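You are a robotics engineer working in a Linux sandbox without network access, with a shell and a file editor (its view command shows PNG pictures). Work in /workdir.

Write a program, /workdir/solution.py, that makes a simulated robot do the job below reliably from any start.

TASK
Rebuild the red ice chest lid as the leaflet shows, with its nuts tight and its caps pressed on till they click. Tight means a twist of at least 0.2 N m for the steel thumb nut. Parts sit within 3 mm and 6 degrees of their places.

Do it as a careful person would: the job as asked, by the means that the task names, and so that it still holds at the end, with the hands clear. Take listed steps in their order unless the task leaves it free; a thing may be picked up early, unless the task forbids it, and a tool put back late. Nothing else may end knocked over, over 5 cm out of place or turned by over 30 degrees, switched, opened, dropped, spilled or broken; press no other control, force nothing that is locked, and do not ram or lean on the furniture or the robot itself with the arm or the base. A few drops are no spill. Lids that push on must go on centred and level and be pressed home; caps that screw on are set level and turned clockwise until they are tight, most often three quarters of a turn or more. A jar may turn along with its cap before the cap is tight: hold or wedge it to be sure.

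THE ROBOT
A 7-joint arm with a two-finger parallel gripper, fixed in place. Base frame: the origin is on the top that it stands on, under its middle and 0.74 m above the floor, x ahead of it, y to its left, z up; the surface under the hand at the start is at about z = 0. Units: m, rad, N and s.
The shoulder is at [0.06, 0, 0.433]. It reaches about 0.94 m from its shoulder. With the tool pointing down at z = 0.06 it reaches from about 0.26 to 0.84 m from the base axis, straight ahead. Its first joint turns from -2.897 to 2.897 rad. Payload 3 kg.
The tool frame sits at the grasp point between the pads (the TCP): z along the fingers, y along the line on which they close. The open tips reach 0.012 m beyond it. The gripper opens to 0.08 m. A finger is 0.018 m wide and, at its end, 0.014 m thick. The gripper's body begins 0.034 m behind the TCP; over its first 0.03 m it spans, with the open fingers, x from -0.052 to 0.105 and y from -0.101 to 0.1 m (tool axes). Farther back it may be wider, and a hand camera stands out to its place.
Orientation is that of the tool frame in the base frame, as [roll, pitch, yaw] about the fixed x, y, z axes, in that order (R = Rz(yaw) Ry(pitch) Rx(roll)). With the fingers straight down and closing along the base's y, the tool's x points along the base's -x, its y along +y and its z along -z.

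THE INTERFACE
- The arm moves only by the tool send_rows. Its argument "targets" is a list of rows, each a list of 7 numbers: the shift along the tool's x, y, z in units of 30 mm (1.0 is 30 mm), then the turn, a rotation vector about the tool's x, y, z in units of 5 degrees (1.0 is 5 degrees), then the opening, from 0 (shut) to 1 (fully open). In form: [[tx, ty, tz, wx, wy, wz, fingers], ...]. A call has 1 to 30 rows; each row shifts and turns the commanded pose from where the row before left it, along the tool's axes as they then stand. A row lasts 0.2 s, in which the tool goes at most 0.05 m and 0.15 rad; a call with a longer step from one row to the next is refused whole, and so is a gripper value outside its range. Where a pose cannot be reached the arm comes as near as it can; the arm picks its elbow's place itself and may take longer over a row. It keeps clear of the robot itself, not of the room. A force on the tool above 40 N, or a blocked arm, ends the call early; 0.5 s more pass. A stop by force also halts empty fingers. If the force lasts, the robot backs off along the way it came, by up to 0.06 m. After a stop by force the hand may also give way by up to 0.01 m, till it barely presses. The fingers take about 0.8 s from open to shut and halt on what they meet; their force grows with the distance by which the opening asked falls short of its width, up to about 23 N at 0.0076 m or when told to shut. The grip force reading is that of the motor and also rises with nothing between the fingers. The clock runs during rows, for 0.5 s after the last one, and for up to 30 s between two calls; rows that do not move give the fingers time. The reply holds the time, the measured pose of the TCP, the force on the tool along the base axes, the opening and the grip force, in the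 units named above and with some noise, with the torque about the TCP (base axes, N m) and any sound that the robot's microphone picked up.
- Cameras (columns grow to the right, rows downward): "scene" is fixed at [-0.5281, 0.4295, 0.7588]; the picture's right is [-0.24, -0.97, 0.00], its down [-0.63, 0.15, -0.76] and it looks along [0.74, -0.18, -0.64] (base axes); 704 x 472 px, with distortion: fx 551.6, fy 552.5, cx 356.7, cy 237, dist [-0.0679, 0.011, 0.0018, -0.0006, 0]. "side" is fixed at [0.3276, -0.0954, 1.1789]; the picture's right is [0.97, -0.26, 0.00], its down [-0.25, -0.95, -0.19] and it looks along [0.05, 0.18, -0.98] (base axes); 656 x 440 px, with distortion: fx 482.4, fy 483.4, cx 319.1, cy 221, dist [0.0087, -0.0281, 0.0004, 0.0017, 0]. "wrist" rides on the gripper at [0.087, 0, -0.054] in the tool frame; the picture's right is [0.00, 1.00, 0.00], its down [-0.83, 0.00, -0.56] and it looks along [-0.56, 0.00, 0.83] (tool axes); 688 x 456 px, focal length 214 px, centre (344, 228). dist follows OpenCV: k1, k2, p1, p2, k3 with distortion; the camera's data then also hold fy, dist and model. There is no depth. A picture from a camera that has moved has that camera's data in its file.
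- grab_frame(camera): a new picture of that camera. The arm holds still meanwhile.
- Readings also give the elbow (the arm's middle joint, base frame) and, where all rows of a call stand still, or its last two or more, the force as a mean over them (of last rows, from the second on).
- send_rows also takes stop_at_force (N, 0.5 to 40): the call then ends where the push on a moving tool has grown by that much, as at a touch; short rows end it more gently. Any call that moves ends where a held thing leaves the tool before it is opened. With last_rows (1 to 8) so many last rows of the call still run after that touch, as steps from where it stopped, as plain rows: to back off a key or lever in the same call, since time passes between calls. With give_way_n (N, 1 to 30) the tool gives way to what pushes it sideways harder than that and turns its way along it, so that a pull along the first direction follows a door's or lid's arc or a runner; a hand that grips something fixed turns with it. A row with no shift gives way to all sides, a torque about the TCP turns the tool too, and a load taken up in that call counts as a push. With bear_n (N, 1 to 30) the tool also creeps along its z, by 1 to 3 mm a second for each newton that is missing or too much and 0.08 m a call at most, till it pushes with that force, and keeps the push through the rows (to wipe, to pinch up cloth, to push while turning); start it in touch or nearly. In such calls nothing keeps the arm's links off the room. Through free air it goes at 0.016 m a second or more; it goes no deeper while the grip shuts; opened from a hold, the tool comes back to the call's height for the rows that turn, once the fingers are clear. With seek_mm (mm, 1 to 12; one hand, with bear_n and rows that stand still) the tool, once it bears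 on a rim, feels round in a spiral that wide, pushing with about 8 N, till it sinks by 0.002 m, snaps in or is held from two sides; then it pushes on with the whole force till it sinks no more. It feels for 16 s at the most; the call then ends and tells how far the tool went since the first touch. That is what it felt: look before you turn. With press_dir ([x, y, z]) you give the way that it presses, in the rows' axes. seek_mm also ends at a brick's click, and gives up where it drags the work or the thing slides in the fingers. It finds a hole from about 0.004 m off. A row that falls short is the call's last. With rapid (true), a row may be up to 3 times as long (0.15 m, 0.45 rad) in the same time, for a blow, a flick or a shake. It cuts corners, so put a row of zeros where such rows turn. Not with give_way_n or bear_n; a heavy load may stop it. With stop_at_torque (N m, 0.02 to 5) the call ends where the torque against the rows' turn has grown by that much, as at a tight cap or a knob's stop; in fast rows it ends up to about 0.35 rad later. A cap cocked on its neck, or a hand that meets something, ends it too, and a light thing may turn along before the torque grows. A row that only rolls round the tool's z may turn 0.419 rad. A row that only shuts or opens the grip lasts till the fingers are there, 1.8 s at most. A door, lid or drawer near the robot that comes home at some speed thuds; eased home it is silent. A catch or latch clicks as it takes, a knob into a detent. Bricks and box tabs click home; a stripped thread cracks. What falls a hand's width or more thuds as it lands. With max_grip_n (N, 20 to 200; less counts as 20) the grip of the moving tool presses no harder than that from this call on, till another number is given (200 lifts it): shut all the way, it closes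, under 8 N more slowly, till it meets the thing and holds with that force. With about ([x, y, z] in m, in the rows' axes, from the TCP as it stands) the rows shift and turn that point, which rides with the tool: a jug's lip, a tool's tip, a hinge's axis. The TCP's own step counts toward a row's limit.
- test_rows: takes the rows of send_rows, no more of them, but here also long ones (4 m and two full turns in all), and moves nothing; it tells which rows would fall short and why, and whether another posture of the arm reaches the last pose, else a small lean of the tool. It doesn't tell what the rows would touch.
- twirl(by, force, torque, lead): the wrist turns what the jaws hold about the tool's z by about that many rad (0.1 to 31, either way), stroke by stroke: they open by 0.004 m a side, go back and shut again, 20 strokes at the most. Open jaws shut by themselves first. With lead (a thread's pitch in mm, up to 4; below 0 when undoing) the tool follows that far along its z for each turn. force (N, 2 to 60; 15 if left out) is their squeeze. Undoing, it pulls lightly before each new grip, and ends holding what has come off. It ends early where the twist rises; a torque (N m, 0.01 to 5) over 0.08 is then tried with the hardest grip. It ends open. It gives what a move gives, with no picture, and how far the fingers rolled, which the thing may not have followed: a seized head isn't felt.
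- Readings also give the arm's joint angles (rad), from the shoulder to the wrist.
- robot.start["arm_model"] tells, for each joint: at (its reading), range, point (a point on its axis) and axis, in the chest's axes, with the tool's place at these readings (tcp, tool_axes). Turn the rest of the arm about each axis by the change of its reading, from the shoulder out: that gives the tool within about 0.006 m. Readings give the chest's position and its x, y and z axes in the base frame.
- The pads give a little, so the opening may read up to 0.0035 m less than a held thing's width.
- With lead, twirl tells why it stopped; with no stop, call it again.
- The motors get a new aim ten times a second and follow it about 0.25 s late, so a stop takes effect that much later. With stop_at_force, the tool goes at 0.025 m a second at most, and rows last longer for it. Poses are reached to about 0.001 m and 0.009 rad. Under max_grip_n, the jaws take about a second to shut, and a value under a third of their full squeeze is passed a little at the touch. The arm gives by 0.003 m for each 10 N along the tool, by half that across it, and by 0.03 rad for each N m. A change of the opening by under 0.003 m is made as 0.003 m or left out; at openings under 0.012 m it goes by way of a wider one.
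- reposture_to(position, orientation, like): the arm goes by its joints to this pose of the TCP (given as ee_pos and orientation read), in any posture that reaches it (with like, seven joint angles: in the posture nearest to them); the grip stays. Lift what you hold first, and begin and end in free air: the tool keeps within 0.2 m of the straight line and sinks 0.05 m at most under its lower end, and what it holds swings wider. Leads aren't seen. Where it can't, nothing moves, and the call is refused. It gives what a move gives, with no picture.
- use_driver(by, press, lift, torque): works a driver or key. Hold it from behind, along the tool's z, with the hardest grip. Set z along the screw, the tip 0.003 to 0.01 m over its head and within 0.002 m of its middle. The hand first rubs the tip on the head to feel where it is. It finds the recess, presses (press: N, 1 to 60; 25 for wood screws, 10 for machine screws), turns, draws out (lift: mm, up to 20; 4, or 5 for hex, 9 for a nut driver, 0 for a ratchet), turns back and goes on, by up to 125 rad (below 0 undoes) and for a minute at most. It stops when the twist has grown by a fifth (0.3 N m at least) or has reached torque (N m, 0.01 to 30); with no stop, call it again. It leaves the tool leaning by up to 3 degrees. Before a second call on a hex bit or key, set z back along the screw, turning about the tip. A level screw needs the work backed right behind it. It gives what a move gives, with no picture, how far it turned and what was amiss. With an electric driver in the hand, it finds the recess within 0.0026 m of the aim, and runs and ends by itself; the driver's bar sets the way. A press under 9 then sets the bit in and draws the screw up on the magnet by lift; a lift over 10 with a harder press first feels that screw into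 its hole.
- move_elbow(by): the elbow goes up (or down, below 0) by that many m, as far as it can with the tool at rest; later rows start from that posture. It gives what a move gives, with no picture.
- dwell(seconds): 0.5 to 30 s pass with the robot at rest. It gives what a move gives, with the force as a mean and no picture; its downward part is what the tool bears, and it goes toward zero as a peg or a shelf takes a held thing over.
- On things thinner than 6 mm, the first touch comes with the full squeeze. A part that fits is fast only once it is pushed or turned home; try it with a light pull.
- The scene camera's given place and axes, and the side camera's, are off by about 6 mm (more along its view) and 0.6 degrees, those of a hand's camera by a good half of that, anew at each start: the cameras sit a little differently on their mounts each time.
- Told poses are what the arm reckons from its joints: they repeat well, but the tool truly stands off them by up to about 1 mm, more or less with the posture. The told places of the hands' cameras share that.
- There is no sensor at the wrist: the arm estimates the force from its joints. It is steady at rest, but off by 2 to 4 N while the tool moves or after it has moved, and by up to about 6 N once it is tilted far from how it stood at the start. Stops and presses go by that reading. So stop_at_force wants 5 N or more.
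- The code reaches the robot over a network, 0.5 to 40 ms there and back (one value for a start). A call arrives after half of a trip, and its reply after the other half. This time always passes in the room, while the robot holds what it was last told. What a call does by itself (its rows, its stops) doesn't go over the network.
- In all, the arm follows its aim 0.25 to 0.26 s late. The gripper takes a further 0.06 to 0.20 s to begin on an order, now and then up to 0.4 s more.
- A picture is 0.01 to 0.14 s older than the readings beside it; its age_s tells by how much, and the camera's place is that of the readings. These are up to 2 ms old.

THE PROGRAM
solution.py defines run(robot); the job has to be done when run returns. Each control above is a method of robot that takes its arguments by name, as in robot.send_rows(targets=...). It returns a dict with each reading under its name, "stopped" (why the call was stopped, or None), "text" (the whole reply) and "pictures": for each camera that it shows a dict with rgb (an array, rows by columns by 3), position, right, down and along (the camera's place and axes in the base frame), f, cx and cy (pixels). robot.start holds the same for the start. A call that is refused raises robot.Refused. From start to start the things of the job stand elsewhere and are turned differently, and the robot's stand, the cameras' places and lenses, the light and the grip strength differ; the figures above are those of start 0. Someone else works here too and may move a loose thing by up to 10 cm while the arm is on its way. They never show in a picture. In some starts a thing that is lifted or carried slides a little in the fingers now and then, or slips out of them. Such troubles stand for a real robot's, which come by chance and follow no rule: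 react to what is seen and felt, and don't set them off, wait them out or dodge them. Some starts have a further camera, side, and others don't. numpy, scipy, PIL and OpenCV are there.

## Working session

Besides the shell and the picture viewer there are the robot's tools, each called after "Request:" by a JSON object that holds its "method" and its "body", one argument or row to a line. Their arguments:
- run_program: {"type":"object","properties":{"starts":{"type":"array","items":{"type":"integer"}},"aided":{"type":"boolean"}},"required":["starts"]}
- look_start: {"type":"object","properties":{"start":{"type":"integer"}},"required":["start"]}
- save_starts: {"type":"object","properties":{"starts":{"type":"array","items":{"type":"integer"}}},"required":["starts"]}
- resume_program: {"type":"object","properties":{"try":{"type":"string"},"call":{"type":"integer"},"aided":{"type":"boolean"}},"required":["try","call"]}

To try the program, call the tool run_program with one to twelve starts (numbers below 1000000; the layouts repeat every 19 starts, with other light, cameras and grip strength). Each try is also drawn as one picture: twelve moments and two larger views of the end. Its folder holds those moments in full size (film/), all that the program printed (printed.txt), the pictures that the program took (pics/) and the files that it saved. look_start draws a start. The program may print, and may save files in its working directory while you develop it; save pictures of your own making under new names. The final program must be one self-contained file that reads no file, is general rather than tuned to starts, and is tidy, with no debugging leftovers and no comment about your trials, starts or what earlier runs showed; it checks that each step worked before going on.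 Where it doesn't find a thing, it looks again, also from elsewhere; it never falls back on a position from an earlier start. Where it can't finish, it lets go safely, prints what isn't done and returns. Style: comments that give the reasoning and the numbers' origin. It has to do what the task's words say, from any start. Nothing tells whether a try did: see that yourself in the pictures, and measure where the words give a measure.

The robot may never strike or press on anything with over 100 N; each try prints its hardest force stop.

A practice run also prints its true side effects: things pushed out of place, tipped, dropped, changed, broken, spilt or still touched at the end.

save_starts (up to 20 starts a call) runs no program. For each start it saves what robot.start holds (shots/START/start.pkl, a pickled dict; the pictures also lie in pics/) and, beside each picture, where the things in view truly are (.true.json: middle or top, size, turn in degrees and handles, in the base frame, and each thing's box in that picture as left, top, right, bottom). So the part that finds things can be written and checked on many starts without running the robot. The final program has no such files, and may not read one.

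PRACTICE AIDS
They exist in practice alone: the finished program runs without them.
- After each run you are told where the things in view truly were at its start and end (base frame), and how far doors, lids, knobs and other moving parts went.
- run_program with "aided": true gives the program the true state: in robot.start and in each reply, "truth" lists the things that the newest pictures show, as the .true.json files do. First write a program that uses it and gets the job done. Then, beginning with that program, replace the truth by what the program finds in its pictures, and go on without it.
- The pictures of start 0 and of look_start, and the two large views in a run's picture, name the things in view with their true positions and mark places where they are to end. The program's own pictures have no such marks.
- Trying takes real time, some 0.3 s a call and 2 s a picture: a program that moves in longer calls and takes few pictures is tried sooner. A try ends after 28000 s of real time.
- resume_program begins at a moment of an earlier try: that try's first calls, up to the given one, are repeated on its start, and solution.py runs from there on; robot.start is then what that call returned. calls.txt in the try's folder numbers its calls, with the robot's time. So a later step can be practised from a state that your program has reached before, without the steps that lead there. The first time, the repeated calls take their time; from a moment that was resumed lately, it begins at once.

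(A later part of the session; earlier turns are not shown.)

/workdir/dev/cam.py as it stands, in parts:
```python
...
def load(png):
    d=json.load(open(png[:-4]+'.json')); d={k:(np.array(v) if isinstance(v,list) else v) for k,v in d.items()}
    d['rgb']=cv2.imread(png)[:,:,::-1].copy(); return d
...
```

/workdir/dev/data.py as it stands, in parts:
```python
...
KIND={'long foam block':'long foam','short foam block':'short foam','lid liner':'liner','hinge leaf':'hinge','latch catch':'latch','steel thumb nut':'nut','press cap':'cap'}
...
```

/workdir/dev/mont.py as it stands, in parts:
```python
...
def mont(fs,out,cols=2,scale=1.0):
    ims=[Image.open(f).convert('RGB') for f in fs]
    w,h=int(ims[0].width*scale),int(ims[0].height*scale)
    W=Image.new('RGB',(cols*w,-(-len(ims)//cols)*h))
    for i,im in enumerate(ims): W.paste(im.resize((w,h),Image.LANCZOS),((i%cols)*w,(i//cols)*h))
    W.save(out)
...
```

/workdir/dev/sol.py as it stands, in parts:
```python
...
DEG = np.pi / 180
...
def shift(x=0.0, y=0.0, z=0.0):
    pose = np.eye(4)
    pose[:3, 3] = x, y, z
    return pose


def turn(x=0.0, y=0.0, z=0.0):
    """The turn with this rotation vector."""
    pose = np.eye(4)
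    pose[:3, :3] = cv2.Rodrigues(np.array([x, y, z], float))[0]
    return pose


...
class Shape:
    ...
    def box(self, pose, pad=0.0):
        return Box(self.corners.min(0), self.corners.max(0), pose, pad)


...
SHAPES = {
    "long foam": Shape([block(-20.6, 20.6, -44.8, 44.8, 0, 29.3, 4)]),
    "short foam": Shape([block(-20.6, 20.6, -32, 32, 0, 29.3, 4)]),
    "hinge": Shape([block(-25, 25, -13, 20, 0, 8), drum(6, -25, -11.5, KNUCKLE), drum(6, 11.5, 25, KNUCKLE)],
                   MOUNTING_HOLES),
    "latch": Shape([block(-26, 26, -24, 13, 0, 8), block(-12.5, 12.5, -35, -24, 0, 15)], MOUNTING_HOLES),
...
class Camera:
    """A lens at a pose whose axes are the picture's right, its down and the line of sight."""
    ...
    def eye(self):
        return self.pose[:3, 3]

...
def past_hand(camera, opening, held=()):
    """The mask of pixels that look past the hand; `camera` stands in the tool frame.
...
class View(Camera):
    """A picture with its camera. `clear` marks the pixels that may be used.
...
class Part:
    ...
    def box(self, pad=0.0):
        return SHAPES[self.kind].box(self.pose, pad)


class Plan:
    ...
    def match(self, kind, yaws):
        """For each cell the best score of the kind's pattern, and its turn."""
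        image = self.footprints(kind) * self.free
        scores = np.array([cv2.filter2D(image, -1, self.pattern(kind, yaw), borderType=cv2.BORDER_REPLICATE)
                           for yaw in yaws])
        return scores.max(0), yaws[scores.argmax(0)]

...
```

```bash
cd /workdir; for s in 38 39; do echo "=========== $s"; grep -E "^#|TRUTH|REFUSED|held thing|heard" runs/017_start$s/log.txt | grep -v "^# shell\|^# study\|^# down\|^# pressed" | sed -e "s/'position'://; s/'orientation'.*} REF/REF/" | python3 -c "
import sys,re
for l in sys.stdin:
    l=re.sub(r'-?\d+\.\d{4,}', lambda m: '%.3f'%float(m.group()), l.rstrip())
    print(l[:210])
" | uniq | head -95; done
```

```text
=========== 38
# survey 14 [('liner', [-0.088, 0.327], 0.65), ('long foam', [0.184, 0.432], 0.89), ('short foam', [0.08, 0.428], 0.88), ('short foam', [0.54, 0.407], 0.85), ('long foam', [0.356, 0.442], 0.84), ('latch', [0.64
# ===== long foam 22
# inspect long foam {('long foam', 0): (0.56, 62), ('short foam', 0): (0.58, 53)} [-3.32  0.28  0.  ]
# inspect long foam {('long foam', 0): (0.55, 60), ('short foam', 0): (0.53, 49)} [-0.45  0.39  0.  ]
# inspect long foam {('long foam', 0): (0.67, 59), ('short foam', 0): (0.62, 47)} [1.75 0.83 0.  ]
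65 t104 send_rows [0.0, 0.0, -54.0, 0.0, 0.0, 0.0, 36.0, 4] -> [0.401, 0.386, 0.030] F [0.7, 2.2, 1.0] T [-0.27, 0.06, -0.13] op 0.035 2.2 <<stopped in row 1: the held thing left the tool; the commanded pose is
##  a move with the long foam went wrong: stopped in row 1: the held thing left the tool; the commanded pose is now the measured one; trying again
# inspect long foam {('long foam', 0): (0.58, 51), ('short foam', 0): (0.62, 47)} [-0.99  0.83  0.  ]
# inspect short foam {('long foam', 0): (0.43, 38), ('short foam', 0): (0.58, 44)} [0.53 0.69 0.  ]
# inspect short foam {('long foam', 0): (0.47, 47), ('short foam', 0): (0.61, 50)} [-0.81 -0.13  0.  ]
##  no long foam is known; trying again
# survey 7 [('liner', [-0.088, 0.329], 0.74), ('short foam', [0.078, 0.428], 0.9), ('short foam', [0.54, 0.407], 0.89), ('long foam', [0.418, 0.385], 0.88), ('long foam', [0.184, 0.432], 0.88), ('latch', [0.642
# inspect long foam {('long foam', 0): (0.69, 61), ('short foam', 0): (0.66, 50)} [1.36 0.83 0.  ]
105 t166 send_rows [0.0, 0.0, -54.0, 0.0, 0.0, 0.0, 36.0, 4] -> [0.439, 0.386, 0.043] F [-1.8, 3.8, 0.2] T [-0.45, -0.25, -0.07] op 0.036 1.8 <<stopped in row 2: the held thing left the tool; the commanded pose
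##  a move with the long foam went wrong: stopped in row 2: the held thing left the tool; the commanded pose is now the measured one; trying again
# inspect long foam {('long foam', 0): (0.67, 59), ('short foam', 0): (0.64, 49)} [-0.46  0.68  0.  ]
116 t180 send_rows [0.0, 0.0, 0.0, 0.0, 0.0, 0.0, 36.0, 1] -> [0.439, 0.386, 0.029] F [-0.32, 2.05, 1.43] T [0.02, 0.04, 0.03] op 0.037 2.1 <<stopped in row 1: the held thing left the tool; the commanded pose i
120 reposture_to { [0.121, 0.281, 0.211], 'like': [2.292, -0.463, -1.240, 2.997, -0.995, 0.531, -2.696], REFUSED it found no way there; nothing moved
##  reposture_to was refused: it found no way there; nothing moved; trying again
# inspect long foam {('long foam', 0): (0.7, 62), ('short foam', 0): (0.68, 52)} [-0.07  0.3   0.  ]
# verify long foam 0.66 58 [-0.46  1.73] -0.121
# TRUTH long foam block [ 0.02  0.26 15.  ] 180.0 0 [0.008, 0.038]
# ===== short foam 42
# inspect short foam {('long foam', 0): (0.48, 42), ('short foam', 0): (0.62, 47)} [1.44 0.2  0.  ]
##  the fingers met something on the way down to the short foam; trying again
# search [0.54 0.41 0.  ] 3 [('short foam', [0.545, 0.469], 0.89), ('latch', [0.641, 0.427], 0.81), ('cap', [0.477, 0.337], 0.77), ('cap', [0.487, 0.491], 0.76)]
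# inspect short foam {('long foam', 0): (0.45, 40), ('short foam', 0): (0.59, 45)} [0.06 0.15 0.  ]
168 reposture_to { [0.180, 0.260, 0.211], 'like': [2.086, -0.492, -1.265, 2.997, -1.033, 0.556, 0.248], REFUSED it found no way there; nothing moved
##  reposture_to was refused: it found no way there; nothing moved; trying again
# inspect short foam {('long foam', 0): (0.44, 39), ('short foam', 0): (0.58, 44)} [0.85 1.23 0.  ]
178 t260 send_rows [0.0, 0.0, 0.0, 0.0, 0.0, 0.0, 36.0, 1] -> [0.481, 0.416, 0.029] F [-1.52, 0.52, 0.06] T [-0.15, -0.23, 0.0] op 0.031 14.1 <<stopped in row 1: the held thing left the tool; the commanded pose
# verify short foam 0.61 46 [-0.69 -1.92] -0.188
# TRUTH short foam block [-0.16 -2.29 15.  ] 0.0 0 [0.008, 0.038]
# ===== short foam 53
# inspect short foam {('long foam', 0): (0.43, 43), ('short foam', 0): (0.57, 47)} [1.01 0.26 0.  ]
# verify short foam 0.55 45 [-1.42  0.93] 0.348
# TRUTH short foam block [-0.8   0.08 15.  ] 0.0 0 [0.008, 0.038]
# ===== long foam 55
# inspect long foam {('long foam', 0): (0.55, 61), ('short foam', 0): (0.63, 58)} [-3.31  0.54  0.  ]
##  no long foam is known; trying again
# survey 7 [('liner', [-0.088, 0.329], 0.74), ('long foam', [0.184, 0.432], 0.89), ('latch', [0.64, 0.427], 0.81), ('hinge', [0.613, 0.251], 0.78), ('hinge', [0.411, 0.229], 0.7), ('nut', [0.361, -0.012], 0.84)
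# inspect long foam {('long foam', 0): (0.64, 70), ('short foam', 0): (0.59, 54)} [ 0.27 -0.17  0.  ]
# inspect long foam {('long foam', 0): (0.66, 58), ('short foam', 0): (0.67, 51)} [ 1.53 -2.21  0.  ]
##  no long foam is known; trying again
# survey 7 [('liner', [-0.088, 0.329], 0.74), ('long foam', [0.57, 0.355], 0.87), ('latch', [0.64, 0.427], 0.81), ('hinge', [0.613, 0.251], 0.77), ('hinge', [0.411, 0.229], 0.7), ('nut', [0.361, -0.012], 0.83),
# inspect long foam {('long foam', 0): (0.65, 57), ('short foam', 0): (0.66, 50)} [ 1.75 -2.19  0.  ]
##  no long foam is known; trying again
# survey 7 [('liner', [-0.088, 0.329], 0.73), ('long foam', [0.57, 0.355], 0.88), ('latch', [0.64, 0.427], 0.82), ('hinge', [0.613, 0.251], 0.77), ('hinge', [0.411, 0.229], 0.7), ('nut', [0.361, -0.012], 0.83),
# inspect long foam {('long foam', 0): (0.64, 56), ('short foam', 0): (0.64, 49)} [ 1.41 -2.2   0.  ]
##  no long foam is known; trying again
# survey 7 [('liner', [-0.088, 0.329], 0.74), ('long foam', [0.57, 0.355], 0.88), ('latch', [0.642, 0.427], 0.81), ('hinge', [0.613, 0.251], 0.77), ('hinge', [0.411, 0.229], 0.71), ('nut', [0.361, -0.012], 0.82
# inspect long foam {('long foam', 0): (0.66, 58), ('short foam', 0): (0.64, 49)} [0.07 0.41 0.  ]
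# verify long foam 0.66 54 [-0.59  0.15] 0.311
# TRUTH long foam block [ 0.26 -0.15 15.  ] 0.0 0 [0.008, 0.038]
# ===== hinge 105
# inspect hinge {('hinge', 0): (0.91, 181), ('hinge', 3.142): (0.33, 68), ('latch', 0): (0.3, 59), ('latch', 3.142): (0.53, 101)} [ 0.85 -1.3   0.  ]
# verify hinge 0.83 165 [-0.44  0.81] -0.220
# TRUTH hinge leaf [0.47 8.62 6.  ] 0.0 0 [0.026, 0.038]
# ===== hinge 108
# inspect hinge {('hinge', 0): (0.85, 177), ('hinge', 3.142): (0.44, 89), ('latch', 0): (0.23, 45), ('latch', 3.142): (0.57, 112)} [-0.05  1.9   0.  ]
# verify hinge 0.78 161 [-0.3   1.27] -0.170
# TRUTH hinge leaf [0.27 9.95 6.  ] 0.0 0 [0.026, 0.038]
# ===== latch 109
# inspect latch {('hinge', 0): (0.35, 71), ('hinge', 3.142): (0.46, 94), ('latch', 0): (0.9, 174), ('latch', 3.142): (0.42, 81)} [-0.52 -0.92  0.  ]
376 reposture_to { [0.210, 0.173, 0.139], 'like': [1.104, 0.258, -0.560, 2.857, -2.017, -0.151, -0.564], REFUSED it found no way there; nothing moved
##  reposture_to was refused: it found no way there; nothing moved; trying again
# inspect latch {('hinge', 0): (0.28, 55), ('hinge', 3.142): (0.48, 97), ('latch', 0): (0.9, 175), ('latch', 3.142): (0.46, 89)} [0.68 1.69 0.  ]
390 reposture_to { [0.209, 0.173, 0.210], 'like': [1.959, 0.124, -1.208, 2.730, -2.822, -0.388, 0.454], REFUSED it found no way there; nothing moved
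##  reposture_to was refused: it found no way there; nothing moved; trying again
# inspect latch {('hinge', 0): (0.28, 55), ('hinge', 3.142): (0.43, 86), ('latch', 0): (0.86, 167), ('latch', 3.142): (0.43, 83)} [-0.37  1.19  0.  ]
403 reposture_to { [0.261, 0.233, 0.139], 'like': [1.447, 0.499, -0.792, 2.561, -2.102, -0.406, -0.283], REFUSED it found no way there; nothing moved
##  reposture_to was refused: it found no way there; nothing moved; trying again
# inspect latch {('hinge', 0): (0.34, 68), ('hinge', 3.142): (0.41, 83), ('latch', 0): (0.89, 173), ('latch', 3.142): (0.44, 85)} [-0.98  1.01  0.  ]
417 reposture_to { [0.261, 0.233, 0.210], 'like': [1.646, 0.324, -0.933, 2.496, -2.592, -0.512, 0.247], REFUSED it found no way there; nothing moved
##  reposture_to was refused: it found no way there; nothing moved; trying again
# inspect latch {('hinge', 0): (0.27, 54), ('hinge', 3.142): (0.36, 73), ('latch', 0): (0.83, 161), ('latch', 3.142): (0.37, 71)} [-0.13  1.28  0.  ]
431 reposture_to { [0.327, 0.309, 0.140], 'like': [1.243, 0.644, -0.522, 2.116, -2.516, -0.536, 0.254], REFUSED it found no way there; nothing moved
##  reposture_to was refused: it found no way there; nothing moved; trying again
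# inspect latch {('hinge', 0): (0.28, 55), ('hinge', 3.142): (0.34, 69), ('latch', 0): (0.87, 169), ('latch', 3.142): (0.43, 84)} [-1.24  0.94  0.  ]
# felt [-1.12  0.3  -0.8 ]
# verify latch 0.77 150 [-0.69  0.67] 0.196
# TRUTH latch catch [  0.09 -10.79   8.  ] 0.0 0 [0.026, 0.041]
# ===== nut 117
# inspect nut {('nut', 0): (0.74, 70), ('cap', 0): (0.25, 13)} [-1.11 -0.56  0.  ]
# room -160.0 130.000
# turns 6.231
# verify nut 0.8 78 [0.16 0.35] -9.575e-17
# TRUTH steel thumb nut [ 1.2  -1.13  9.  ] -81.0 0 [0.034, 0.052]
# ===== nut 118
# inspect nut {('nut', 0): (0.7, 64), ('cap', 0): (0.23, 12)} [0.31 1.08 0.  ]
# room -185.000 105.0
# turns 6.145
# verify nut 0.71 68 [0.19 0.64] 3.347e-18
# TRUTH steel thumb nut [ 0.47 -0.88  9.  ] -160.0 0 [0.034, 0.052]
# ===== nut 120
=========== 39
# survey 16 [('liner', [0.667, -0.206], 0.72), ('short foam', [0.563, -0.426], 0.87), ('long foam', [0.442, -0.455], 0.84), ('long foam', [0.3, -0.433], 0.82), ('short foam', [0.091, -0.34], 0.72), ('latch', [0
# ===== long foam 26
# inspect long foam {('long foam', 0): (0.66, 58), ('short foam', 0): (0.62, 47)} [-2.07  0.48  0.  ]
# verify long foam 0.74 61 [-0.45  1.2 ] 0.591
# TRUTH long foam block [ 0.19  0.13 15.  ] -179.0 0 [0.008, 0.038]
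# ===== short foam 28
# inspect short foam {('long foam', 0): (0.52, 46), ('short foam', 0): (0.61, 46)} [ 0.72 -0.34  0.  ]
##  the fingers closed to 35 mm on the short foam; trying again
# search [ 0.56 -0.43  0.  ] 3 [('short foam', [0.616, -0.443], 0.88), ('long foam', [0.442, -0.455], 0.81)]
# inspect short foam {('long foam', 0): (0.52, 46), ('short foam', 0): (0.57, 43)} [-1.2   1.63  0.  ]
# verify short foam 0.63 48 [-0.49 -2.24] -0.571
# TRUTH short foam block [ 0.35 -1.56 15.  ] 180.0 0 [0.008, 0.038]
# ===== short foam 37
# inspect short foam {('long foam', 0): (0.51, 45), ('short foam', 0): (0.61, 46)} [-1.36 -0.2   0.  ]
# verify short foam 0.59 45 [-0.52 -0.81] 0.480
# TRUTH short foam block [ 0.31  1.03 15.  ] 0.0 0 [0.008, 0.038]
# ===== long foam 39
# inspect long foam {('long foam', 0): (0.61, 67), ('short foam', 0): (0.57, 52)} [-1.37  0.39  0.  ]
# inspect long foam {('long foam', 0): (0.59, 52), ('short foam', 0): (0.55, 42)} [ 0.35 -0.54  0.  ]
144 t231 send_rows [0.0, 0.0, 0.0, 0.0, 0.0, 0.0, 36.0, 1] -> [0.510, -0.085, 0.030] F [0.37, 0.6, 3.17] T [-0.11, 0.21, 0.05] op 0.037 2.7 <<stopped in row 1: the held thing left the tool; the commanded pose i
# verify long foam 0.62 55 [-0.71 -1.04] 0.098
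# TRUTH long foam block [ 0.7  -0.17 15.  ] 180.0 0 [0.008, 0.038]
# ===== hinge 42
# inspect hinge {('hinge', 0): (0.76, 158), ('hinge', 3.142): (0.33, 66), ('latch', 0): (0.29, 55), ('latch', 3.142): (0.51, 100)} [-2.1  -0.73  0.  ]
# verify hinge 0.68 140 [-0.57  0.49] -0.053
# TRUTH hinge leaf [0.19 8.32 6.  ] -180.0 0 [0.026, 0.038]
# ===== hinge 44
# inspect hinge {('hinge', 0): (0.87, 174), ('hinge', 3.142): (0.34, 71), ('latch', 0): (0.34, 67), ('latch', 3.142): (0.61, 117)} [0.14 2.3  0.  ]
# verify hinge 0.73 145 [-0.61 -0.49] 0.278
# TRUTH hinge leaf [0.54 7.74 6.  ] 180.0 0 [0.026, 0.038]
# ===== latch 46
# inspect latch {('hinge', 0): (0.37, 75), ('hinge', 3.142): (0.43, 89), ('latch', 0): (0.76, 149), ('latch', 3.142): (0.38, 72)} [-0.63 -2.16  0.  ]
# felt [-0.8   2.17 -0.8 ]
# verify latch 0.78 152 [-0.01  0.49] 0.971
# TRUTH latch catch [  0.79 -10.64   8.  ] -179.0 0 [0.026, 0.041]
# ===== nut 48
# inspect nut {('nut', 0): (0.64, 60), ('cap', 0): (0.33, 17)} [ 1.41 -0.7   0.  ]
# room -240.000 50.000
# turns 6.272
# verify nut 0.81 77 [-0.13  0.07] -1.045e-16
# TRUTH steel thumb nut [1.07 0.25 9.  ] -30.0 0 [0.034, 0.052]
# ===== nut 50
# inspect nut {('nut', 0): (0.77, 46), ('cap', 0): (0.29, 7)} [-1.82 -0.43  0.  ]
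# inspect nut {('nut', 0): (0.8, 75), ('cap', 0): (0.27, 14)} [ 0.59 -0.    0.  ]
# room -180.0 110.000
# turns 6.215
# turns 8.631
# verify nut 0.81 76 [0.15 0.02] 4.589e-19
# TRUTH steel thumb nut [ 1.13 -0.11  9.  ] 92.0 0 [0.034, 0.052]
# ===== nut 53
# inspect nut {('nut', 0): (0.94, 85), ('cap', 0): (0.46, 23)} [0.45 0.37 0.  ]
# inspect nut {('nut', 0): (0.87, 82), ('cap', 0): (0.25, 13)} [ 0.22 -0.59  0.  ]
# room -190.0 100.000
# turns 6.085
# verify nut 0.75 69 [0.45 0.07] 7.616e-18
# TRUTH steel thumb nut [ 1.7  -0.03  9.  ] 43.0 0 [0.034, 0.052]
# ===== liner 55
# inspect liner {('liner', 0): (0.79, 118)} [-0.22 -1.6   0.  ]
# verify liner 0.5 72 [-0.88  0.05] 0.194
# TRUTH lid liner [ 1.63 -0.05 16.  ] -1.0 0 [0.026, 0.058]
# ===== cap 59
# inspect cap {('nut', 0): (0.36, 33), ('cap', 0): (0.75, 38)} [-0.87  0.76  0.  ]
469 t768 send_rows [0.1, -0.0, 18.0, 0.0, 0.0, 0.0, 0.0, 10] 25 -> [0.521, -0.230, 0.059] F [-0.7, -0.6, 6.4] T [-0.04, 0.01, -0.03] op 0.0 19.1 <<heard: snap | stopped in row 10: the force on the tool changed 
# verify cap 0.78 40 [0.87 0.33] 2.347e-17
# TRUTH press cap [0.93 0.2  9.  ] -33.0 0 [0.03, 0.047]
# ===== cap 63
# inspect cap {('nut', 0): (0.3, 28), ('cap', 0): (0.88, 46)} [-2.18 -0.81  0.  ]
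# felt [0.52 0.25 0.4 ]
490 t813 send_rows [0.1, -0.2, 18.0, 0.0, 0.0, 0.0, 0.0, 10] 25 -> [0.521, -0.295, 0.059] F [2.0, 0.8, 2.0] T [-0.06, 0.3, 0.02] op 0.0 18.9 <<heard: snap | stopped in row 10: the force on the tool changed by a
# verify cap 0.78 40 [0.76 0.15] 1.051e-17
# TRUTH press cap [1.05 0.04 9.  ] 50.0 0 [0.03, 0.047]
# ===== cap 66
# inspect cap {('nut', 0): (0.23, 22), ('cap', 0): (0.76, 39)} [ 1.31 -0.49  0.  ]
501 reposture_to { [0.263, -0.229, 0.103], 'like': [-0.844, 0.349, 3.204e-05, 2.922, 0.000, -0.129, -0.843], REFUSED it found no way there; nothing moved
##  reposture_to was refused: it found no way there; nothing moved; trying again
503 reposture_to { [0.361, -0.085, 0.070], 'like': [-0.275, 0.503, 2.129e-05, 2.851, 0.000, -0.212, -1.061], REFUSED it found no way there; nothing moved
##  reposture_to was refused: it found no way there; nothing moved; trying again
504 reposture_to { [0.360, -0.085, 0.070], 'like': [-0.275, 0.503, 4.294e-05, 2.851, 0.000, -0.213, -1.584], REFUSED it found no way there; nothing moved
##  reposture_to was refused: it found no way there; nothing moved; trying again
505 reposture_to { [0.361, -0.085, 0.070], 'like': [-0.276, 0.503, -7.964e-06, 2.851, 5.793e-05, -0.212, -0.014], REFUSED it found no way there; nothing moved
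##  reposture_to was refused: it found no way there; nothing moved; trying again
506 reposture_to { [0.360, -0.085, 0.070], 'like': [-0.275, 0.503, 6.186e-05, 2.851, 0.000, -0.213, -2.108], REFUSED it found no way there; nothing moved
##  reposture_to was refused: it found no way there; nothing moved; trying again
507 reposture_to { [0.361, -0.085, 0.070], 'like': [-0.276, 0.503, -7.821e-06, 2.851, 6.362e-05, -0.212, 0.509], REFUSED it found no way there; nothing moved
##  reposture_to was refused: it found no way there; nothing moved; trying again
508 reposture_to { [0.360, -0.085, 0.070], 'like': [-0.275, 0.503, 7.298e-05, 2.852, 0.000, -0.213, -2.631], REFUSED it found no way there; nothing moved
##  reposture_to was refused: it found no way there; nothing moved; trying again
509 reposture_to { [0.360, -0.085, 0.070], 'like': [-0.276, 0.503, 3.119e-06, 2.851, 9.249e-05, -0.213, 1.033], REFUSED it found no way there; nothing moved
##  reposture_to was refused: it found no way there; nothing moved; trying again
##  GAVE UP reposture_to was refused: it found no way there; nothing moved
```

```bash
cd /workdir; cat > dev/lg.sh <<'E'
#!/bin/bash
# lg.sh run from to : shows calls from..to of a log
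python3 - "$@" <<'P'
import sys,re
run,a,b=sys.argv[1],int(sys.argv[2]),int(sys.argv[3]); n=0
for l in open(f'/workdir/runs/{run}/log.txt'):
    m=re.match(r'(\d+) ',l)
    if m: n=int(m.group(1))
    if a<=n<=b:
        l=re.sub(r'-?\d+\.\d{5,}(e-\d+)?', lambda m: '%.3f'%float(m.group()), l.rstrip())
        l=l.replace("the commanded pose now lies on the row's line, as far along as the tool got","").replace("the force on the tool changed by as much as was asked","FORCE").replace("the commanded pose is now the measured one","").replace("send_rows","rows").replace("reposture_to","repo").replace(", ",",")
        print(l[:260])
P
E
chmod +x dev/lg.sh; dev/lg.sh 017_start46 152 163; echo; dev/lg.sh 017_start38 58 68; echo;  dev/lg.sh 017_start38 98 122; echo; dev/lg.sh 017_start38 174 184
```

```text
152 t252 rows [0.1,0.0,-55.0,0.0,0.0,0.0,20.0,3] -> [0.3818,-0.0152,0.1022] F [0.4,-1.1,0.4] T [0.04,-0.02,0.02] op 0.0202 0.0
153 grab_frame pic 48
# shell 0.97 189 [-0.03 -0.   -0.11 -0.14] [0.1  0.06 0.09 0.79]
# verify short foam 0.59 45 [ 0.99 -0.9 ] -0.627
# TRUTH short foam block [ 0.16 -0.26 15.  ] -45.0 0 [0.008,0.038]
# ===== short foam 56
154 t255 rows [0.0,0.0,0.0,0.0,0.0,0.0,55.0,1] -> [0.3821,-0.0152,0.102] F [0.19,-1.06,0.55] T [0.01,-0.05,0.01] op 0.0552 0.1
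155 t258 repo [0.408,-0.281,0.104] -> [0.4077,-0.2819,0.1042] F [1.7,-0.3,-0.9] T [-0.13,0.44,-0.17] op 0.0552 0.1 q [-0.68,0.47,0.0,2.51,0.02,0.17,-2.27]
156 grab_frame pic 49
# inspect short foam {('long foam',0): (0.64,56),('short foam',0): (0.68,52)} [ 0.31 -6.54  0.  ]
157 t259 rows [6.5,-0.3,50.0,-0.0,-0.0,0.1,55.0,3] -> [0.4085,-0.2883,0.0534] F [2.0,-0.1,-1.3] T [-0.18,0.26,0.24] op 0.0552 0.0
158 t261 rows [0.0,-0.0,25.0,0.0,0.0,0.0,55.0,2] 6 -> [0.4084,-0.2883,0.0288] F [1.1,-0.8,-1.5] T [-0.28,0.1,0.16] op 0.0552 0.1
159 t262 rows [0.0,0.0,0.0,0.0,0.0,0.0,36.0,1] -> [0.4081,-0.2881,0.0298] F [1.09,-0.69,-0.08] T [-0.21,0.1,0.14] op 0.0301 8.4 <<stopped in row 1: the held thing left the tool; >>
160 grab_frame pic 50
161 t264 rows [-0.0,-0.0,-54.0,0.0,0.0,0.0,36.0,3] -> [0.4081,-0.2884,0.0838] F [1.0,-0.7,0.3] T [-0.05,0.21,-0.1] op 0.0359 0.0
   inhand [-273.2   26.7   45.6] yaw -44.7 tilt 0
##  a move with the short foam went wrong: it left the fingers; trying again
162 t265 rows [-0.0,-0.0,-50.0,0.0,0.0,0.0,36.0,2] -> [0.4082,-0.2885,0.1335] F [2.4,-0.2,-1.3] T [0.05,0.34,-0.01] op 0.0359 0.0
163 t266 rows [0.0,0.0,0.0,0.0,0.0,0.0,80.0,1] -> [0.408,-0.2883,0.1338] F [2.12,-0.31,-0.93] T [0.07,0.32,-0.05] op 0.08 0.0

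58 t99 rows [0.0,0.0,0.0,0.0,0.0,0.0,55.0,1] -> [0.4191,0.385,0.0752] F [-0.63,2.52,0.39] T [-0.23,-0.07,-0.04] op 0.0554 0.1
59 t100 repo [0.4,0.385,0.104] -> [0.3999,0.3852,0.1038] F [-0.7,1.0,2.1] T [-0.01,-0.06,0.01] op 0.0554 0.1 q [0.86,0.56,-0.01,2.3,0.01,0.28,0.85]
60 grab_frame pic 17
# inspect long foam {('long foam',0): (0.67,59),('short foam',0): (0.62,47)} [1.75 0.83 0.  ]
61 t101 rows [-1.7,0.9,50.0,0.0,-0.0,0.2,55.0,3] -> [0.4017,0.3863,0.0534] F [-1.8,1.8,0.5] T [-0.16,-0.13,-0.12] op 0.0554 0.0
62 t102 rows [0.0,-0.0,25.0,0.0,0.0,0.0,55.0,2] 6 -> [0.4013,0.3863,0.0291] F [1.2,2.1,0.7] T [-0.13,0.29,0.16] op 0.0554 0.2
63 t103 rows [0.0,0.0,0.0,0.0,0.0,0.0,36.0,1] -> [0.4014,0.3863,0.0294] F [0.8,1.94,1.05] T [-0.29,0.15,-0.13] op 0.0359 4.7
64 grab_frame pic 18
65 t104 rows [0.0,0.0,-54.0,0.0,0.0,0.0,36.0,4] -> [0.4014,0.3864,0.0296] F [0.7,2.2,1.0] T [-0.27,0.06,-0.13] op 0.0345 2.2 <<stopped in row 1: the held thing left the tool; >>
   inhand [ 0.5 -0.4 -0.1] yaw 0.1 tilt 0
##  a move with the long foam went wrong: stopped in row 1: the held thing left the tool; ; trying again
66 t105 rows [-0.0,0.0,-50.0,0.0,0.0,0.0,36.0,3] -> [0.4018,0.3857,0.0791] F [0.1,1.1,-0.8] T [-0.08,0.04,-0.01] op 0.0363 1.5
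   inhand [ 0.9  0.3 -0.6] yaw 0.1 tilt 0
67 t106 repo [0.4,0.385,0.079] -> [0.3994,0.3853,0.0793] F [0.7,1.5,-1.1] T [-0.1,0.07,0.01] op 0.0363 2.1 q [0.85,0.63,-0.0,2.27,0.01,0.24,0.84]
   inhand [ 0.5 -0.3 -0.4] yaw 0.1 tilt 0
68 t108 rows [-0.2,-0.0,51.0,0.0,0.0,0.0,36.0,3] 6 -> [0.3997,0.3856,0.029] F [-0.3,1.3,1.5] T [-0.03,-0.03,0.0] op 0.0366 2.3
   inhand [ 0.8 -0.5 -0.7] yaw 0.2 tilt 0

98 t159 rows [0.0,0.0,0.0,0.0,0.0,0.0,55.0,1] -> [0.5986,0.4383,0.214] F [1.02,0.58,-0.5] T [-0.16,-0.09,0.02] op 0.0545 0.0
99 t161 repo [0.438,0.385,0.104] -> [0.4378,0.3855,0.104] F [-0.2,1.8,0.0] T [-0.01,0.02,0.12] op 0.0545 0.0 q [0.79,0.6,0.0,2.2,-0.0,0.33,-2.34]
100 grab_frame pic 29
# inspect long foam {('long foam',0): (0.69,61),('short foam',0): (0.66,50)} [1.36 0.83 0.  ]
101 t162 rows [1.4,-0.7,50.0,0.0,-0.0,0.4,55.0,3] -> [0.4393,0.3861,0.0539] F [-0.7,2.2,2.4] T [-0.24,-0.03,-0.01] op 0.0545 0.0
102 t164 rows [0.0,-0.0,25.0,0.0,0.0,0.0,55.0,2] 6 -> [0.4392,0.3861,0.0286] F [-3.0,4.5,0.8] T [-0.47,-0.21,-0.1] op 0.0545 0.1
103 t165 rows [0.0,0.0,0.0,0.0,0.0,0.0,36.0,1] -> [0.4392,0.3861,0.0289] F [-2.96,4.58,1.04] T [-0.5,-0.2,-0.1] op 0.0361 1.8
104 grab_frame pic 30
105 t166 rows [0.0,0.0,-54.0,0.0,0.0,0.0,36.0,4] -> [0.439,0.3858,0.0425] F [-1.8,3.8,0.2] T [-0.45,-0.25,-0.07] op 0.0361 1.8 <<stopped in row 2: the held thing left the tool; >>
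   inhand [ 0.1 -0.  -0.8] yaw -0.4 tilt 0
##  a move with the long foam went wrong: stopped in row 2: the held thing left the tool; ; trying again
106 t167 rows [-0.0,0.0,-50.0,0.0,0.0,0.0,36.0,3] -> [0.4382,0.3851,0.0923] F [-1.1,3.6,1.2] T [-0.48,0.14,-0.07] op 0.0361 1.4
   inhand [-0.1  0.3  0.1] yaw 0.5 tilt 0
107 t168 repo [0.44,0.385,0.079] -> [0.4398,0.3856,0.0786] F [-1.2,2.7,1.2] T [-0.31,-0.02,-0.03] op 0.0361 2.1 q [0.78,0.67,0.01,2.17,-0.02,0.3,-2.34]
   inhand [-0.7 -0.4 -0.6] yaw -0.0 tilt 0
108 t170 rows [0.1,-0.0,51.0,0.0,0.0,0.0,36.0,3] 6 -> [0.4399,0.3855,0.0281] F [-1.4,1.5,1.2] T [-0.09,-0.12,0.0] op 0.0361 2.4
   inhand [-0.8  0.5 -1.1] yaw 0.1 tilt 0
109 t171 rows [0.0,0.0,0.0,0.0,0.0,0.0,49.0,1] -> [0.4399,0.3854,0.028] F [-1.51,1.42,0.97] T [-0.1,-0.11,0.01] op 0.0492 0.1
   inhand [-0.8  0.4 -1.2] yaw 0.1 tilt 0
110 t172 rows [-0.0,0.0,-50.0,0.0,0.0,0.0,49.0,3] -> [0.44,0.385,0.0778] F [-1.3,2.0,0.0] T [-0.37,-0.05,-0.05] op 0.0492 0.1
111 t174 rows [0.0,0.0,0.0,0.0,0.0,0.0,55.0,1] -> [0.4401,0.385,0.0775] F [-1.16,2.1,0.09] T [-0.36,-0.05,-0.05] op 0.0552 0.0
112 t175 repo [0.44,0.385,0.104] -> [0.4401,0.385,0.1038] F [0.4,2.5,0.5] T [-0.19,0.18,0.02] op 0.0552 0.0 q [0.78,0.61,0.01,2.2,-0.02,0.34,-2.33]
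113 grab_frame pic 31
# inspect long foam {('long foam',0): (0.67,59),('short foam',0): (0.64,49)} [-0.46  0.68  0.  ]
114 t176 rows [-0.5,-0.5,50.0,0.0,-0.0,0.4,55.0,3] -> [0.4394,0.3862,0.0535] F [0.7,0.4,0.8] T [-0.17,0.19,0.18] op 0.0552 0.0
115 t178 rows [0.0,-0.0,25.0,0.0,0.0,0.0,55.0,2] 6 -> [0.4396,0.3857,0.0282] F [-0.1,1.9,0.0] T [-0.25,-0.01,0.05] op 0.0552 0.1
116 t180 rows [0.0,0.0,0.0,0.0,0.0,0.0,36.0,1] -> [0.4393,0.386,0.0293] F [-0.32,2.05,1.43] T [0.02,0.04,0.03] op 0.0368 2.1 <<stopped in row 1: the held thing left the tool; >>
117 grab_frame pic 32
118 t181 rows [-0.0,0.0,-54.0,0.0,0.0,0.0,36.0,4] -> [0.4396,0.3857,0.0833] F [0.1,1.6,-0.4] T [-0.22,0.02,0.0] op 0.0368 1.9
   inhand [-0.6 -0.1 -1.4] yaw -0.4 tilt 0
119 t184 repo [0.346,0.356,0.236] -> [0.3459,0.356,0.2358] F [-0.2,1.1,-1.1] T [-0.22,-0.19,-0.03] op 0.0368 1.7 q [1.45,0.1,-0.53,2.58,-0.53,0.42,-2.5]
   inhand [-0.4 -0.1 -1.3] yaw -0.3 tilt 16
120 repo {'position': [0.121,0.281,0.211],'like': [2.292,-0.463,-1.240,2.997,-0.995,0.531,-2.696],'orientation': [-3.142,0.004,1.569]} REFUSED it found no way there; nothing moved
##  repo was refused: it found no way there; nothing moved; trying again
121 t186 repo [0.44,0.385,0.079] -> [0.4404,0.3853,0.079] F [-0.6,0.9,1.6] T [-0.01,-0.14,-0.02] op 0.0368 1.6 q [0.78,0.67,0.01,2.17,0.0,0.3,-2.35]
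   inhand [-0.3  0.4 -0.6] yaw 0.2 tilt 0
122 t189 rows [0.2,-0.0,51.0,0.0,0.0,0.0,36.0,3] 6 -> [0.4395,0.3853,0.0287] F [0.0,2.4,0.6] T [-0.24,-0.07,0.08] op 0.0373 3.4
   inhand [-0.4  0.3 -0.9] yaw 0.0 tilt 0

174 t256 repo [0.48,0.415,0.104] -> [0.4794,0.4151,0.104] F [-1.5,-0.4,1.1] T [0.15,-0.12,0.0] op 0.0552 0.1 q [0.78,0.69,-0.0,2.02,0.0,0.44,0.78]
175 grab_frame pic 43
# inspect short foam {('long foam',0): (0.44,39),('short foam',0): (0.58,44)} [0.85 1.23 0.  ]
176 t257 rows [-0.9,1.2,50.0,0.0,-0.0,0.5,55.0,3] -> [0.4807,0.4169,0.0536] F [-1.5,-0.1,-0.4] T [0.14,-0.16,0.07] op 0.0552 0.1
177 t259 rows [0.0,-0.0,25.0,0.0,0.0,0.0,55.0,2] 6 -> [0.4809,0.4164,0.0286] F [-1.5,0.7,-0.5] T [-0.15,-0.22,0.0] op 0.0552 0.1
178 t260 rows [0.0,0.0,0.0,0.0,0.0,0.0,36.0,1] -> [0.4807,0.4164,0.0291] F [-1.52,0.52,0.06] T [-0.15,-0.23,0.0] op 0.0313 14.1 <<stopped in row 1: the held thing left the tool; >>
179 grab_frame pic 44
180 t262 rows [0.0,-0.0,-54.0,0.0,0.0,0.0,36.0,3] -> [0.481,0.4167,0.0832] F [0.4,1.5,-1.5] T [-0.27,0.09,-0.1] op 0.0368 1.9
   inhand [-1.   0.3  3.7] yaw -0.4 tilt 0
181 t265 repo [0.18,0.26,0.141] -> [0.1798,0.2597,0.1404] F [-1.4,0.7,1.1] T [-0.03,-0.06,-0.01] op 0.0368 1.4 q [1.27,0.16,0.04,3.0,0.56,-0.01,-0.83]
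   inhand [-1.3 -0.2  2.9] yaw -0.1 tilt 0
182 t267 repo [0.18,0.26,0.091] -> [0.1799,0.2595,0.0904] F [-0.7,2.3,1.4] T [-0.08,-0.16,0.15] op 0.0368 1.7 q [1.08,0.41,0.12,2.95,0.24,-0.22,-0.62]
   inhand [-1.6 -0.   2.9] yaw 0.0 tilt 0
183 grab_frame pic 45
# shell 0.96 152 [-0.26  1.04  0.28 -2.8 ] [0.14 0.07 0.12 1.17]
184 t268 rows [-1.2,0.3,31.5,-0.0,0.0,0.2,36.0,3] -> [0.1799,0.2602,0.0587] F [-1.2,1.0,2.1] T [-0.03,0.02,0.21] op 0.0368 1.6
   inhand [-1.9 -0.2  3.2] yaw 0.1 tilt 0
```

```bash
cd /workdir; ls runs/017_start46/pics | sed -n 95,112p; cat dev/mont.py; cat dev/show.py; cat dev/data.py; cat dev/cam.py
```

```text
158_wrist.json
158_wrist.png
162_wrist.json
162_wrist.png
166_wrist.json
166_wrist.png
170_wrist.json
170_wrist.png
180_wrist.json
180_wrist.png
183_wrist.json
183_wrist.png
188_wrist.json
188_wrist.png
193_wrist.json
193_wrist.png
195_wrist.json
195_wrist.png
import sys
from PIL import Image
def mont(fs,out,cols=2,scale=1.0):
    ims=[Image.open(f).convert('RGB') for f in fs]
    w,h=int(ims[0].width*scale),int(ims[0].height*scale)
    W=Image.new('RGB',(cols*w,-(-len(ims)//cols)*h))
    for i,im in enumerate(ims): W.paste(im.resize((w,h),Image.LANCZOS),((i%cols)*w,(i//cols)*h))
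    W.save(out)
if __name__=='__main__':
    mont(sys.argv[4:],sys.argv[1],int(sys.argv[2]),float(sys.argv[3]))
from data import *
def overlay(view,shape,pose,size=60,zoom=5,draw=True,gamma=0.6):
    rows=shape.edges(carry(inverse(pose),[view.eye])[0]); px=view.project(carry(pose,rows[:,0]))
    c=np.rint((px.max(0)+px.min(0))/2).astype(int); o=c-size//2
    M=np.array([[zoom,0,-o[0]*zoom],[0,zoom,-o[1]*zoom]],float)
    im=cv2.warpAffine(view.rgb,M,(size*zoom,size*zoom),flags=cv2.INTER_CUBIC); im=(255*np.clip(im/min(255,np.percentile(im,99.5)),0,1)**gamma).astype(np.uint8)
    if draw:
        for p in (px-o)*zoom: cv2.circle(im,tuple(np.rint(p).astype(int)),1,(0,255,0),-1)
    return im
def part_edges(shape):
    def edges(view,pose):
        rows=shape.edges(carry(inverse(pose),[view.eye])[0]); return rows[view.shows(carry(pose,rows[:,0]))]
    return edges
import sys,pickle,glob,time; sys.path.insert(0,'/workdir/dev')
from sol import *
from cam import save,load
np.set_printoptions(suppress=True,precision=2,linewidth=170)
KIND={'long foam block':'long foam','short foam block':'short foam','lid liner':'liner','hinge leaf':'hinge','latch catch':'latch','steel thumb nut':'nut','press cap':'cap'}
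def survey(run):
    d=pickle.load(open(run+'/survey.pkl','rb')); V=[]; T={}
    for p,tr,op,pose in d['log']:
        lens=Camera(p); lens.pose=d['lens']; V.append(View(p,d['mount'],past_hand(lens,op),0))
        for t in tr or []: T[(t['name'],tuple(np.round(t['centre'],2)))]=t
    d['views']=V; d['truth']=list(T.values())
    b=Bench(); b.settle(d['shell'],V,np.log(d['deck'][0]/d['deck'][1])); d['bench']=b
    return d
import numpy as np, cv2, json, pickle
def load(png):
    d=json.load(open(png[:-4]+'.json')); d={k:(np.array(v) if isinstance(v,list) else v) for k,v in d.items()}
    d['rgb']=cv2.imread(png)[:,:,::-1].copy(); return d
def project(c,P):
    P=np.asarray(P,float); d=P-c['position']
    z=d@c['along']; x=d@c['right']/z; y=d@c['down']/z
    if 'dist' in c:
        k1,k2,p1,p2,k3=c['dist']; r2=x*x+y*y; k=1+k1*r2+k2*r2*r2+k3*r2**3
        x,y=x*k+2*p1*x*y+p2*(r2+2*x*x), y*k+p1*(r2+2*y*y)+2*p2*x*y
    uv=np.stack([c['f']*x+c['cx'],c.get('fy',c['f'])*y+c['cy']],-1)
    uv[z<0.02]=-1e4
    return uv
def ortho(c,x0,x1,y0,y1,z,res,T=None):
    xs=np.arange(x0,x1,res); ys=np.arange(y1,y0,-res)
    X,Y=np.meshgrid(xs,ys); P=np.stack([X,Y,np.full_like(X,z)],-1)
    if T is not None:
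        a=T[2]; P=P@np.array([[np.cos(a),np.sin(a),0],[-np.sin(a),np.cos(a),0],[0,0,1]])+[T[0],T[1],0]
    uv=project(c,P).astype(np.float32)
    return cv2.remap(c['rgb'],uv[...,0],uv[...,1],cv2.INTER_CUBIC)
def grid(im,x0,y1,res,step):
    im=im.copy(); h,w=im.shape[:2]
    for x in np.arange(np.ceil(x0/step)*step,x0+w*res,step):
        u=int(round((x-x0)/res)); im[:,min(u,w-1)]=im[:,min(u,w-1)]//2+np.array([0,127,0],np.uint8)*(1 if abs(x)>1e-6 else 0)
    for y in np.arange(np.floor(y1/step)*step,y1-h*res,-step):
        v=int(round((y1-y)/res)); im[min(v,h-1)]=im[min(v,h-1)]//2+np.array([0,127,0],np.uint8)*(1 if abs(y)>1e-6 else 0)
    return im
def save(f,im): cv2.imwrite(f,np.ascontiguousarray(im[:,:,::-1]))
```

```bash
cd /workdir; P=runs/017_start46/pics; python3 dev/mont.py /tmp/a.png 2 1 $P/156_wrist.png $P/160_wrist.png $P/153_wrist.png runs/017_start38/pics/179_wrist.png 2>&1 || ls $P | head -120 | tr '\n' ' '
```

```text
Traceback (most recent call last):
  File "/workdir/dev/mont.py", line 10, in <module>
    mont(sys.argv[4:],sys.argv[1],int(sys.argv[2]),float(sys.argv[3]))
    ~~~~^^^^^^^^^^^^^^^^^^^^^^^^^^^^^^^^^^^^^^^^^^^^^^^^^^^^^^^^^^^^^^
  File "/workdir/dev/mont.py", line 4, in mont
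    ims=[Image.open(f).convert('RGB') for f in fs]
         ~~~~~~~~~~^^^
FileNotFoundError: [Errno 2] No such file or directory: 'runs/017_start46/pics/156_wrist.png'
000_scene.json 000_scene.png 000_side.json 000_side.png 000_wrist.json 000_wrist.png 003_wrist.json 003_wrist.png 005_wrist.json 005_wrist.png 008_wrist.json 008_wrist.png 010_wrist.json 010_wrist.png 013_wrist.json 013_wrist.png 016_wrist.json 016_wrist.png 020_wrist.json 020_wrist.png 024_wrist.json 024_wrist.png 027_wrist.json 027_wrist.png 030_wrist.json 030_wrist.png 033_wrist.json 033_wrist.png 038_wrist.json 038_wrist.png 043_wrist.json 043_wrist.png 047_wrist.json 047_wrist.png 052_wrist.json 052_wrist.png 063_wrist.json 063_wrist.png 066_wrist.json 066_wrist.png 069_wrist.json 069_wrist.png 072_wrist.json 072_wrist.png 075_wrist.json 075_wrist.png 077_wrist.json 077_wrist.png 080_wrist.json 080_wrist.png 082_wrist.json 082_wrist.png 084_wrist.json 084_wrist.png 089_wrist.json 089_wrist.png 093_wrist.json 093_wrist.png 096_wrist.json 096_wrist.png 100_wrist.json 100_wrist.png 103_wrist.json 103_wrist.png 105_wrist.json 105_wrist.png 108_wrist.json 108_wrist.png 111_wrist.json 111_wrist.png 113_wrist.json 113_wrist.png 116_wrist.json 116_wrist.png 118_wrist.json 118_wrist.png 120_wrist.json 120_wrist.png 123_wrist.json 123_wrist.png 127_wrist.json 127_wrist.png 131_wrist.json 131_wrist.png 134_wrist.json 134_wrist.png 138_wrist.json 138_wrist.png 141_wrist.json 141_wrist.png 145_wrist.json 145_wrist.png 149_wrist.json 149_wrist.png 158_wrist.json 158_wrist.png 162_wrist.json 162_wrist.png 166_wrist.json 166_wrist.png 170_wrist.json 170_wrist.png 180_wrist.json 180_wrist.png 183_wrist.json 183_wrist.png 188_wrist.json 188_wrist.png 193_wrist.json 193_wrist.png 195_wrist.json 195_wrist.png 198_wrist.json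 198_wrist.png 201_wrist.json 201_wrist.png 205_wrist.json 205_wrist.png 210_wrist.json 210_wrist.png 
```

```bash
cd /workdir; cat >> dev/data.py <<'E'
def tool_pose(r):
    T=shift(*r['ee_pos']); T[:3,:3]=Rotation.from_euler('xyz',r['orientation']).as_matrix(); return T
class Run:
    def __init__(s,name):
        s.dir='/workdir/runs/'+name; s.name=name; s.d=pickle.load(open(s.dir+'/state.pkl','rb')); s.pics=s.d['pics']
        s.files=sorted(glob.glob(s.dir+'/pics/*_wrist.png'),key=lambda f:int(f.split('/')[-1].split('_')[0]))[1:]
        s.mount=s.d['mount']; s.deck=s.d['deck']
    def view(s,k,held=()):
        p=load(s.files[k]); lens=Camera(p); lens.pose=s.d['lens']
        return View(p,s.mount,past_hand(lens,s.pics[k]['reading']['opening'],held),0)
    def tool(s,k): return tool_pose(s.pics[k]['reading'])
    def truth(s,k): return [t for t in s.pics[k]['truth'] or [] if t['name'] in KIND]
def true_pose(t):
    kind=KIND[t['name']]; b=SHAPES[kind].box(np.eye(4))
    return shift(*t['centre'][:2],t['foot_top_z'][0])@turn(z=t['yaw']*DEG)@shift(-b.frame[0,3],-b.frame[1,3],0)
E
cat > dev/pp.py <<'E'
import sys,glob
from mont import mont
out,cols,scale=sys.argv[1],int(sys.argv[2]),float(sys.argv[3]); fs=[]
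for a in sys.argv[4:]:
    if '_' in a: F=sorted(glob.glob(f'/workdir/runs/{a}/pics/*_wrist.png'),key=lambda f:int(f.split('/')[-1].split('_')[0]))[1:]
    else: fs.append(F[int(a)])
mont(fs,out,cols,scale)
E
cd dev; python3 pp.py /tmp/a.png 2 1 017_start46 49 50 017_start38 44 45; python3 -c "
from data import *
r=Run('017_start46'); print(len(r.files),len(r.pics)); print(r.pics[50]['truth'][:3])"
```

```text
116 116
[{'name': 'long foam block', 'centre': [0.341, 0.026, 0.023], 'size': [0.041, 0.09, 0.03], 'yaw': 135.0, 'tilt': 0, 'foot_top_z': [0.008, 0.038]}, {'name': 'short foam block', 'centre': [0.383, -0.015, 0.023], 'size': [0.041, 0.064, 0.03], 'yaw': -45.0, 'tilt': 0, 'foot_top_z': [0.008, 0.038]}, {'name': 'short foam block', 'centre': [0.62, -0.106, 0.015], 'size': [0.041, 0.064, 0.03], 'yaw': 133.0, 'tilt': 0, 'foot_top_z': [0.0, 0.03]}]
```

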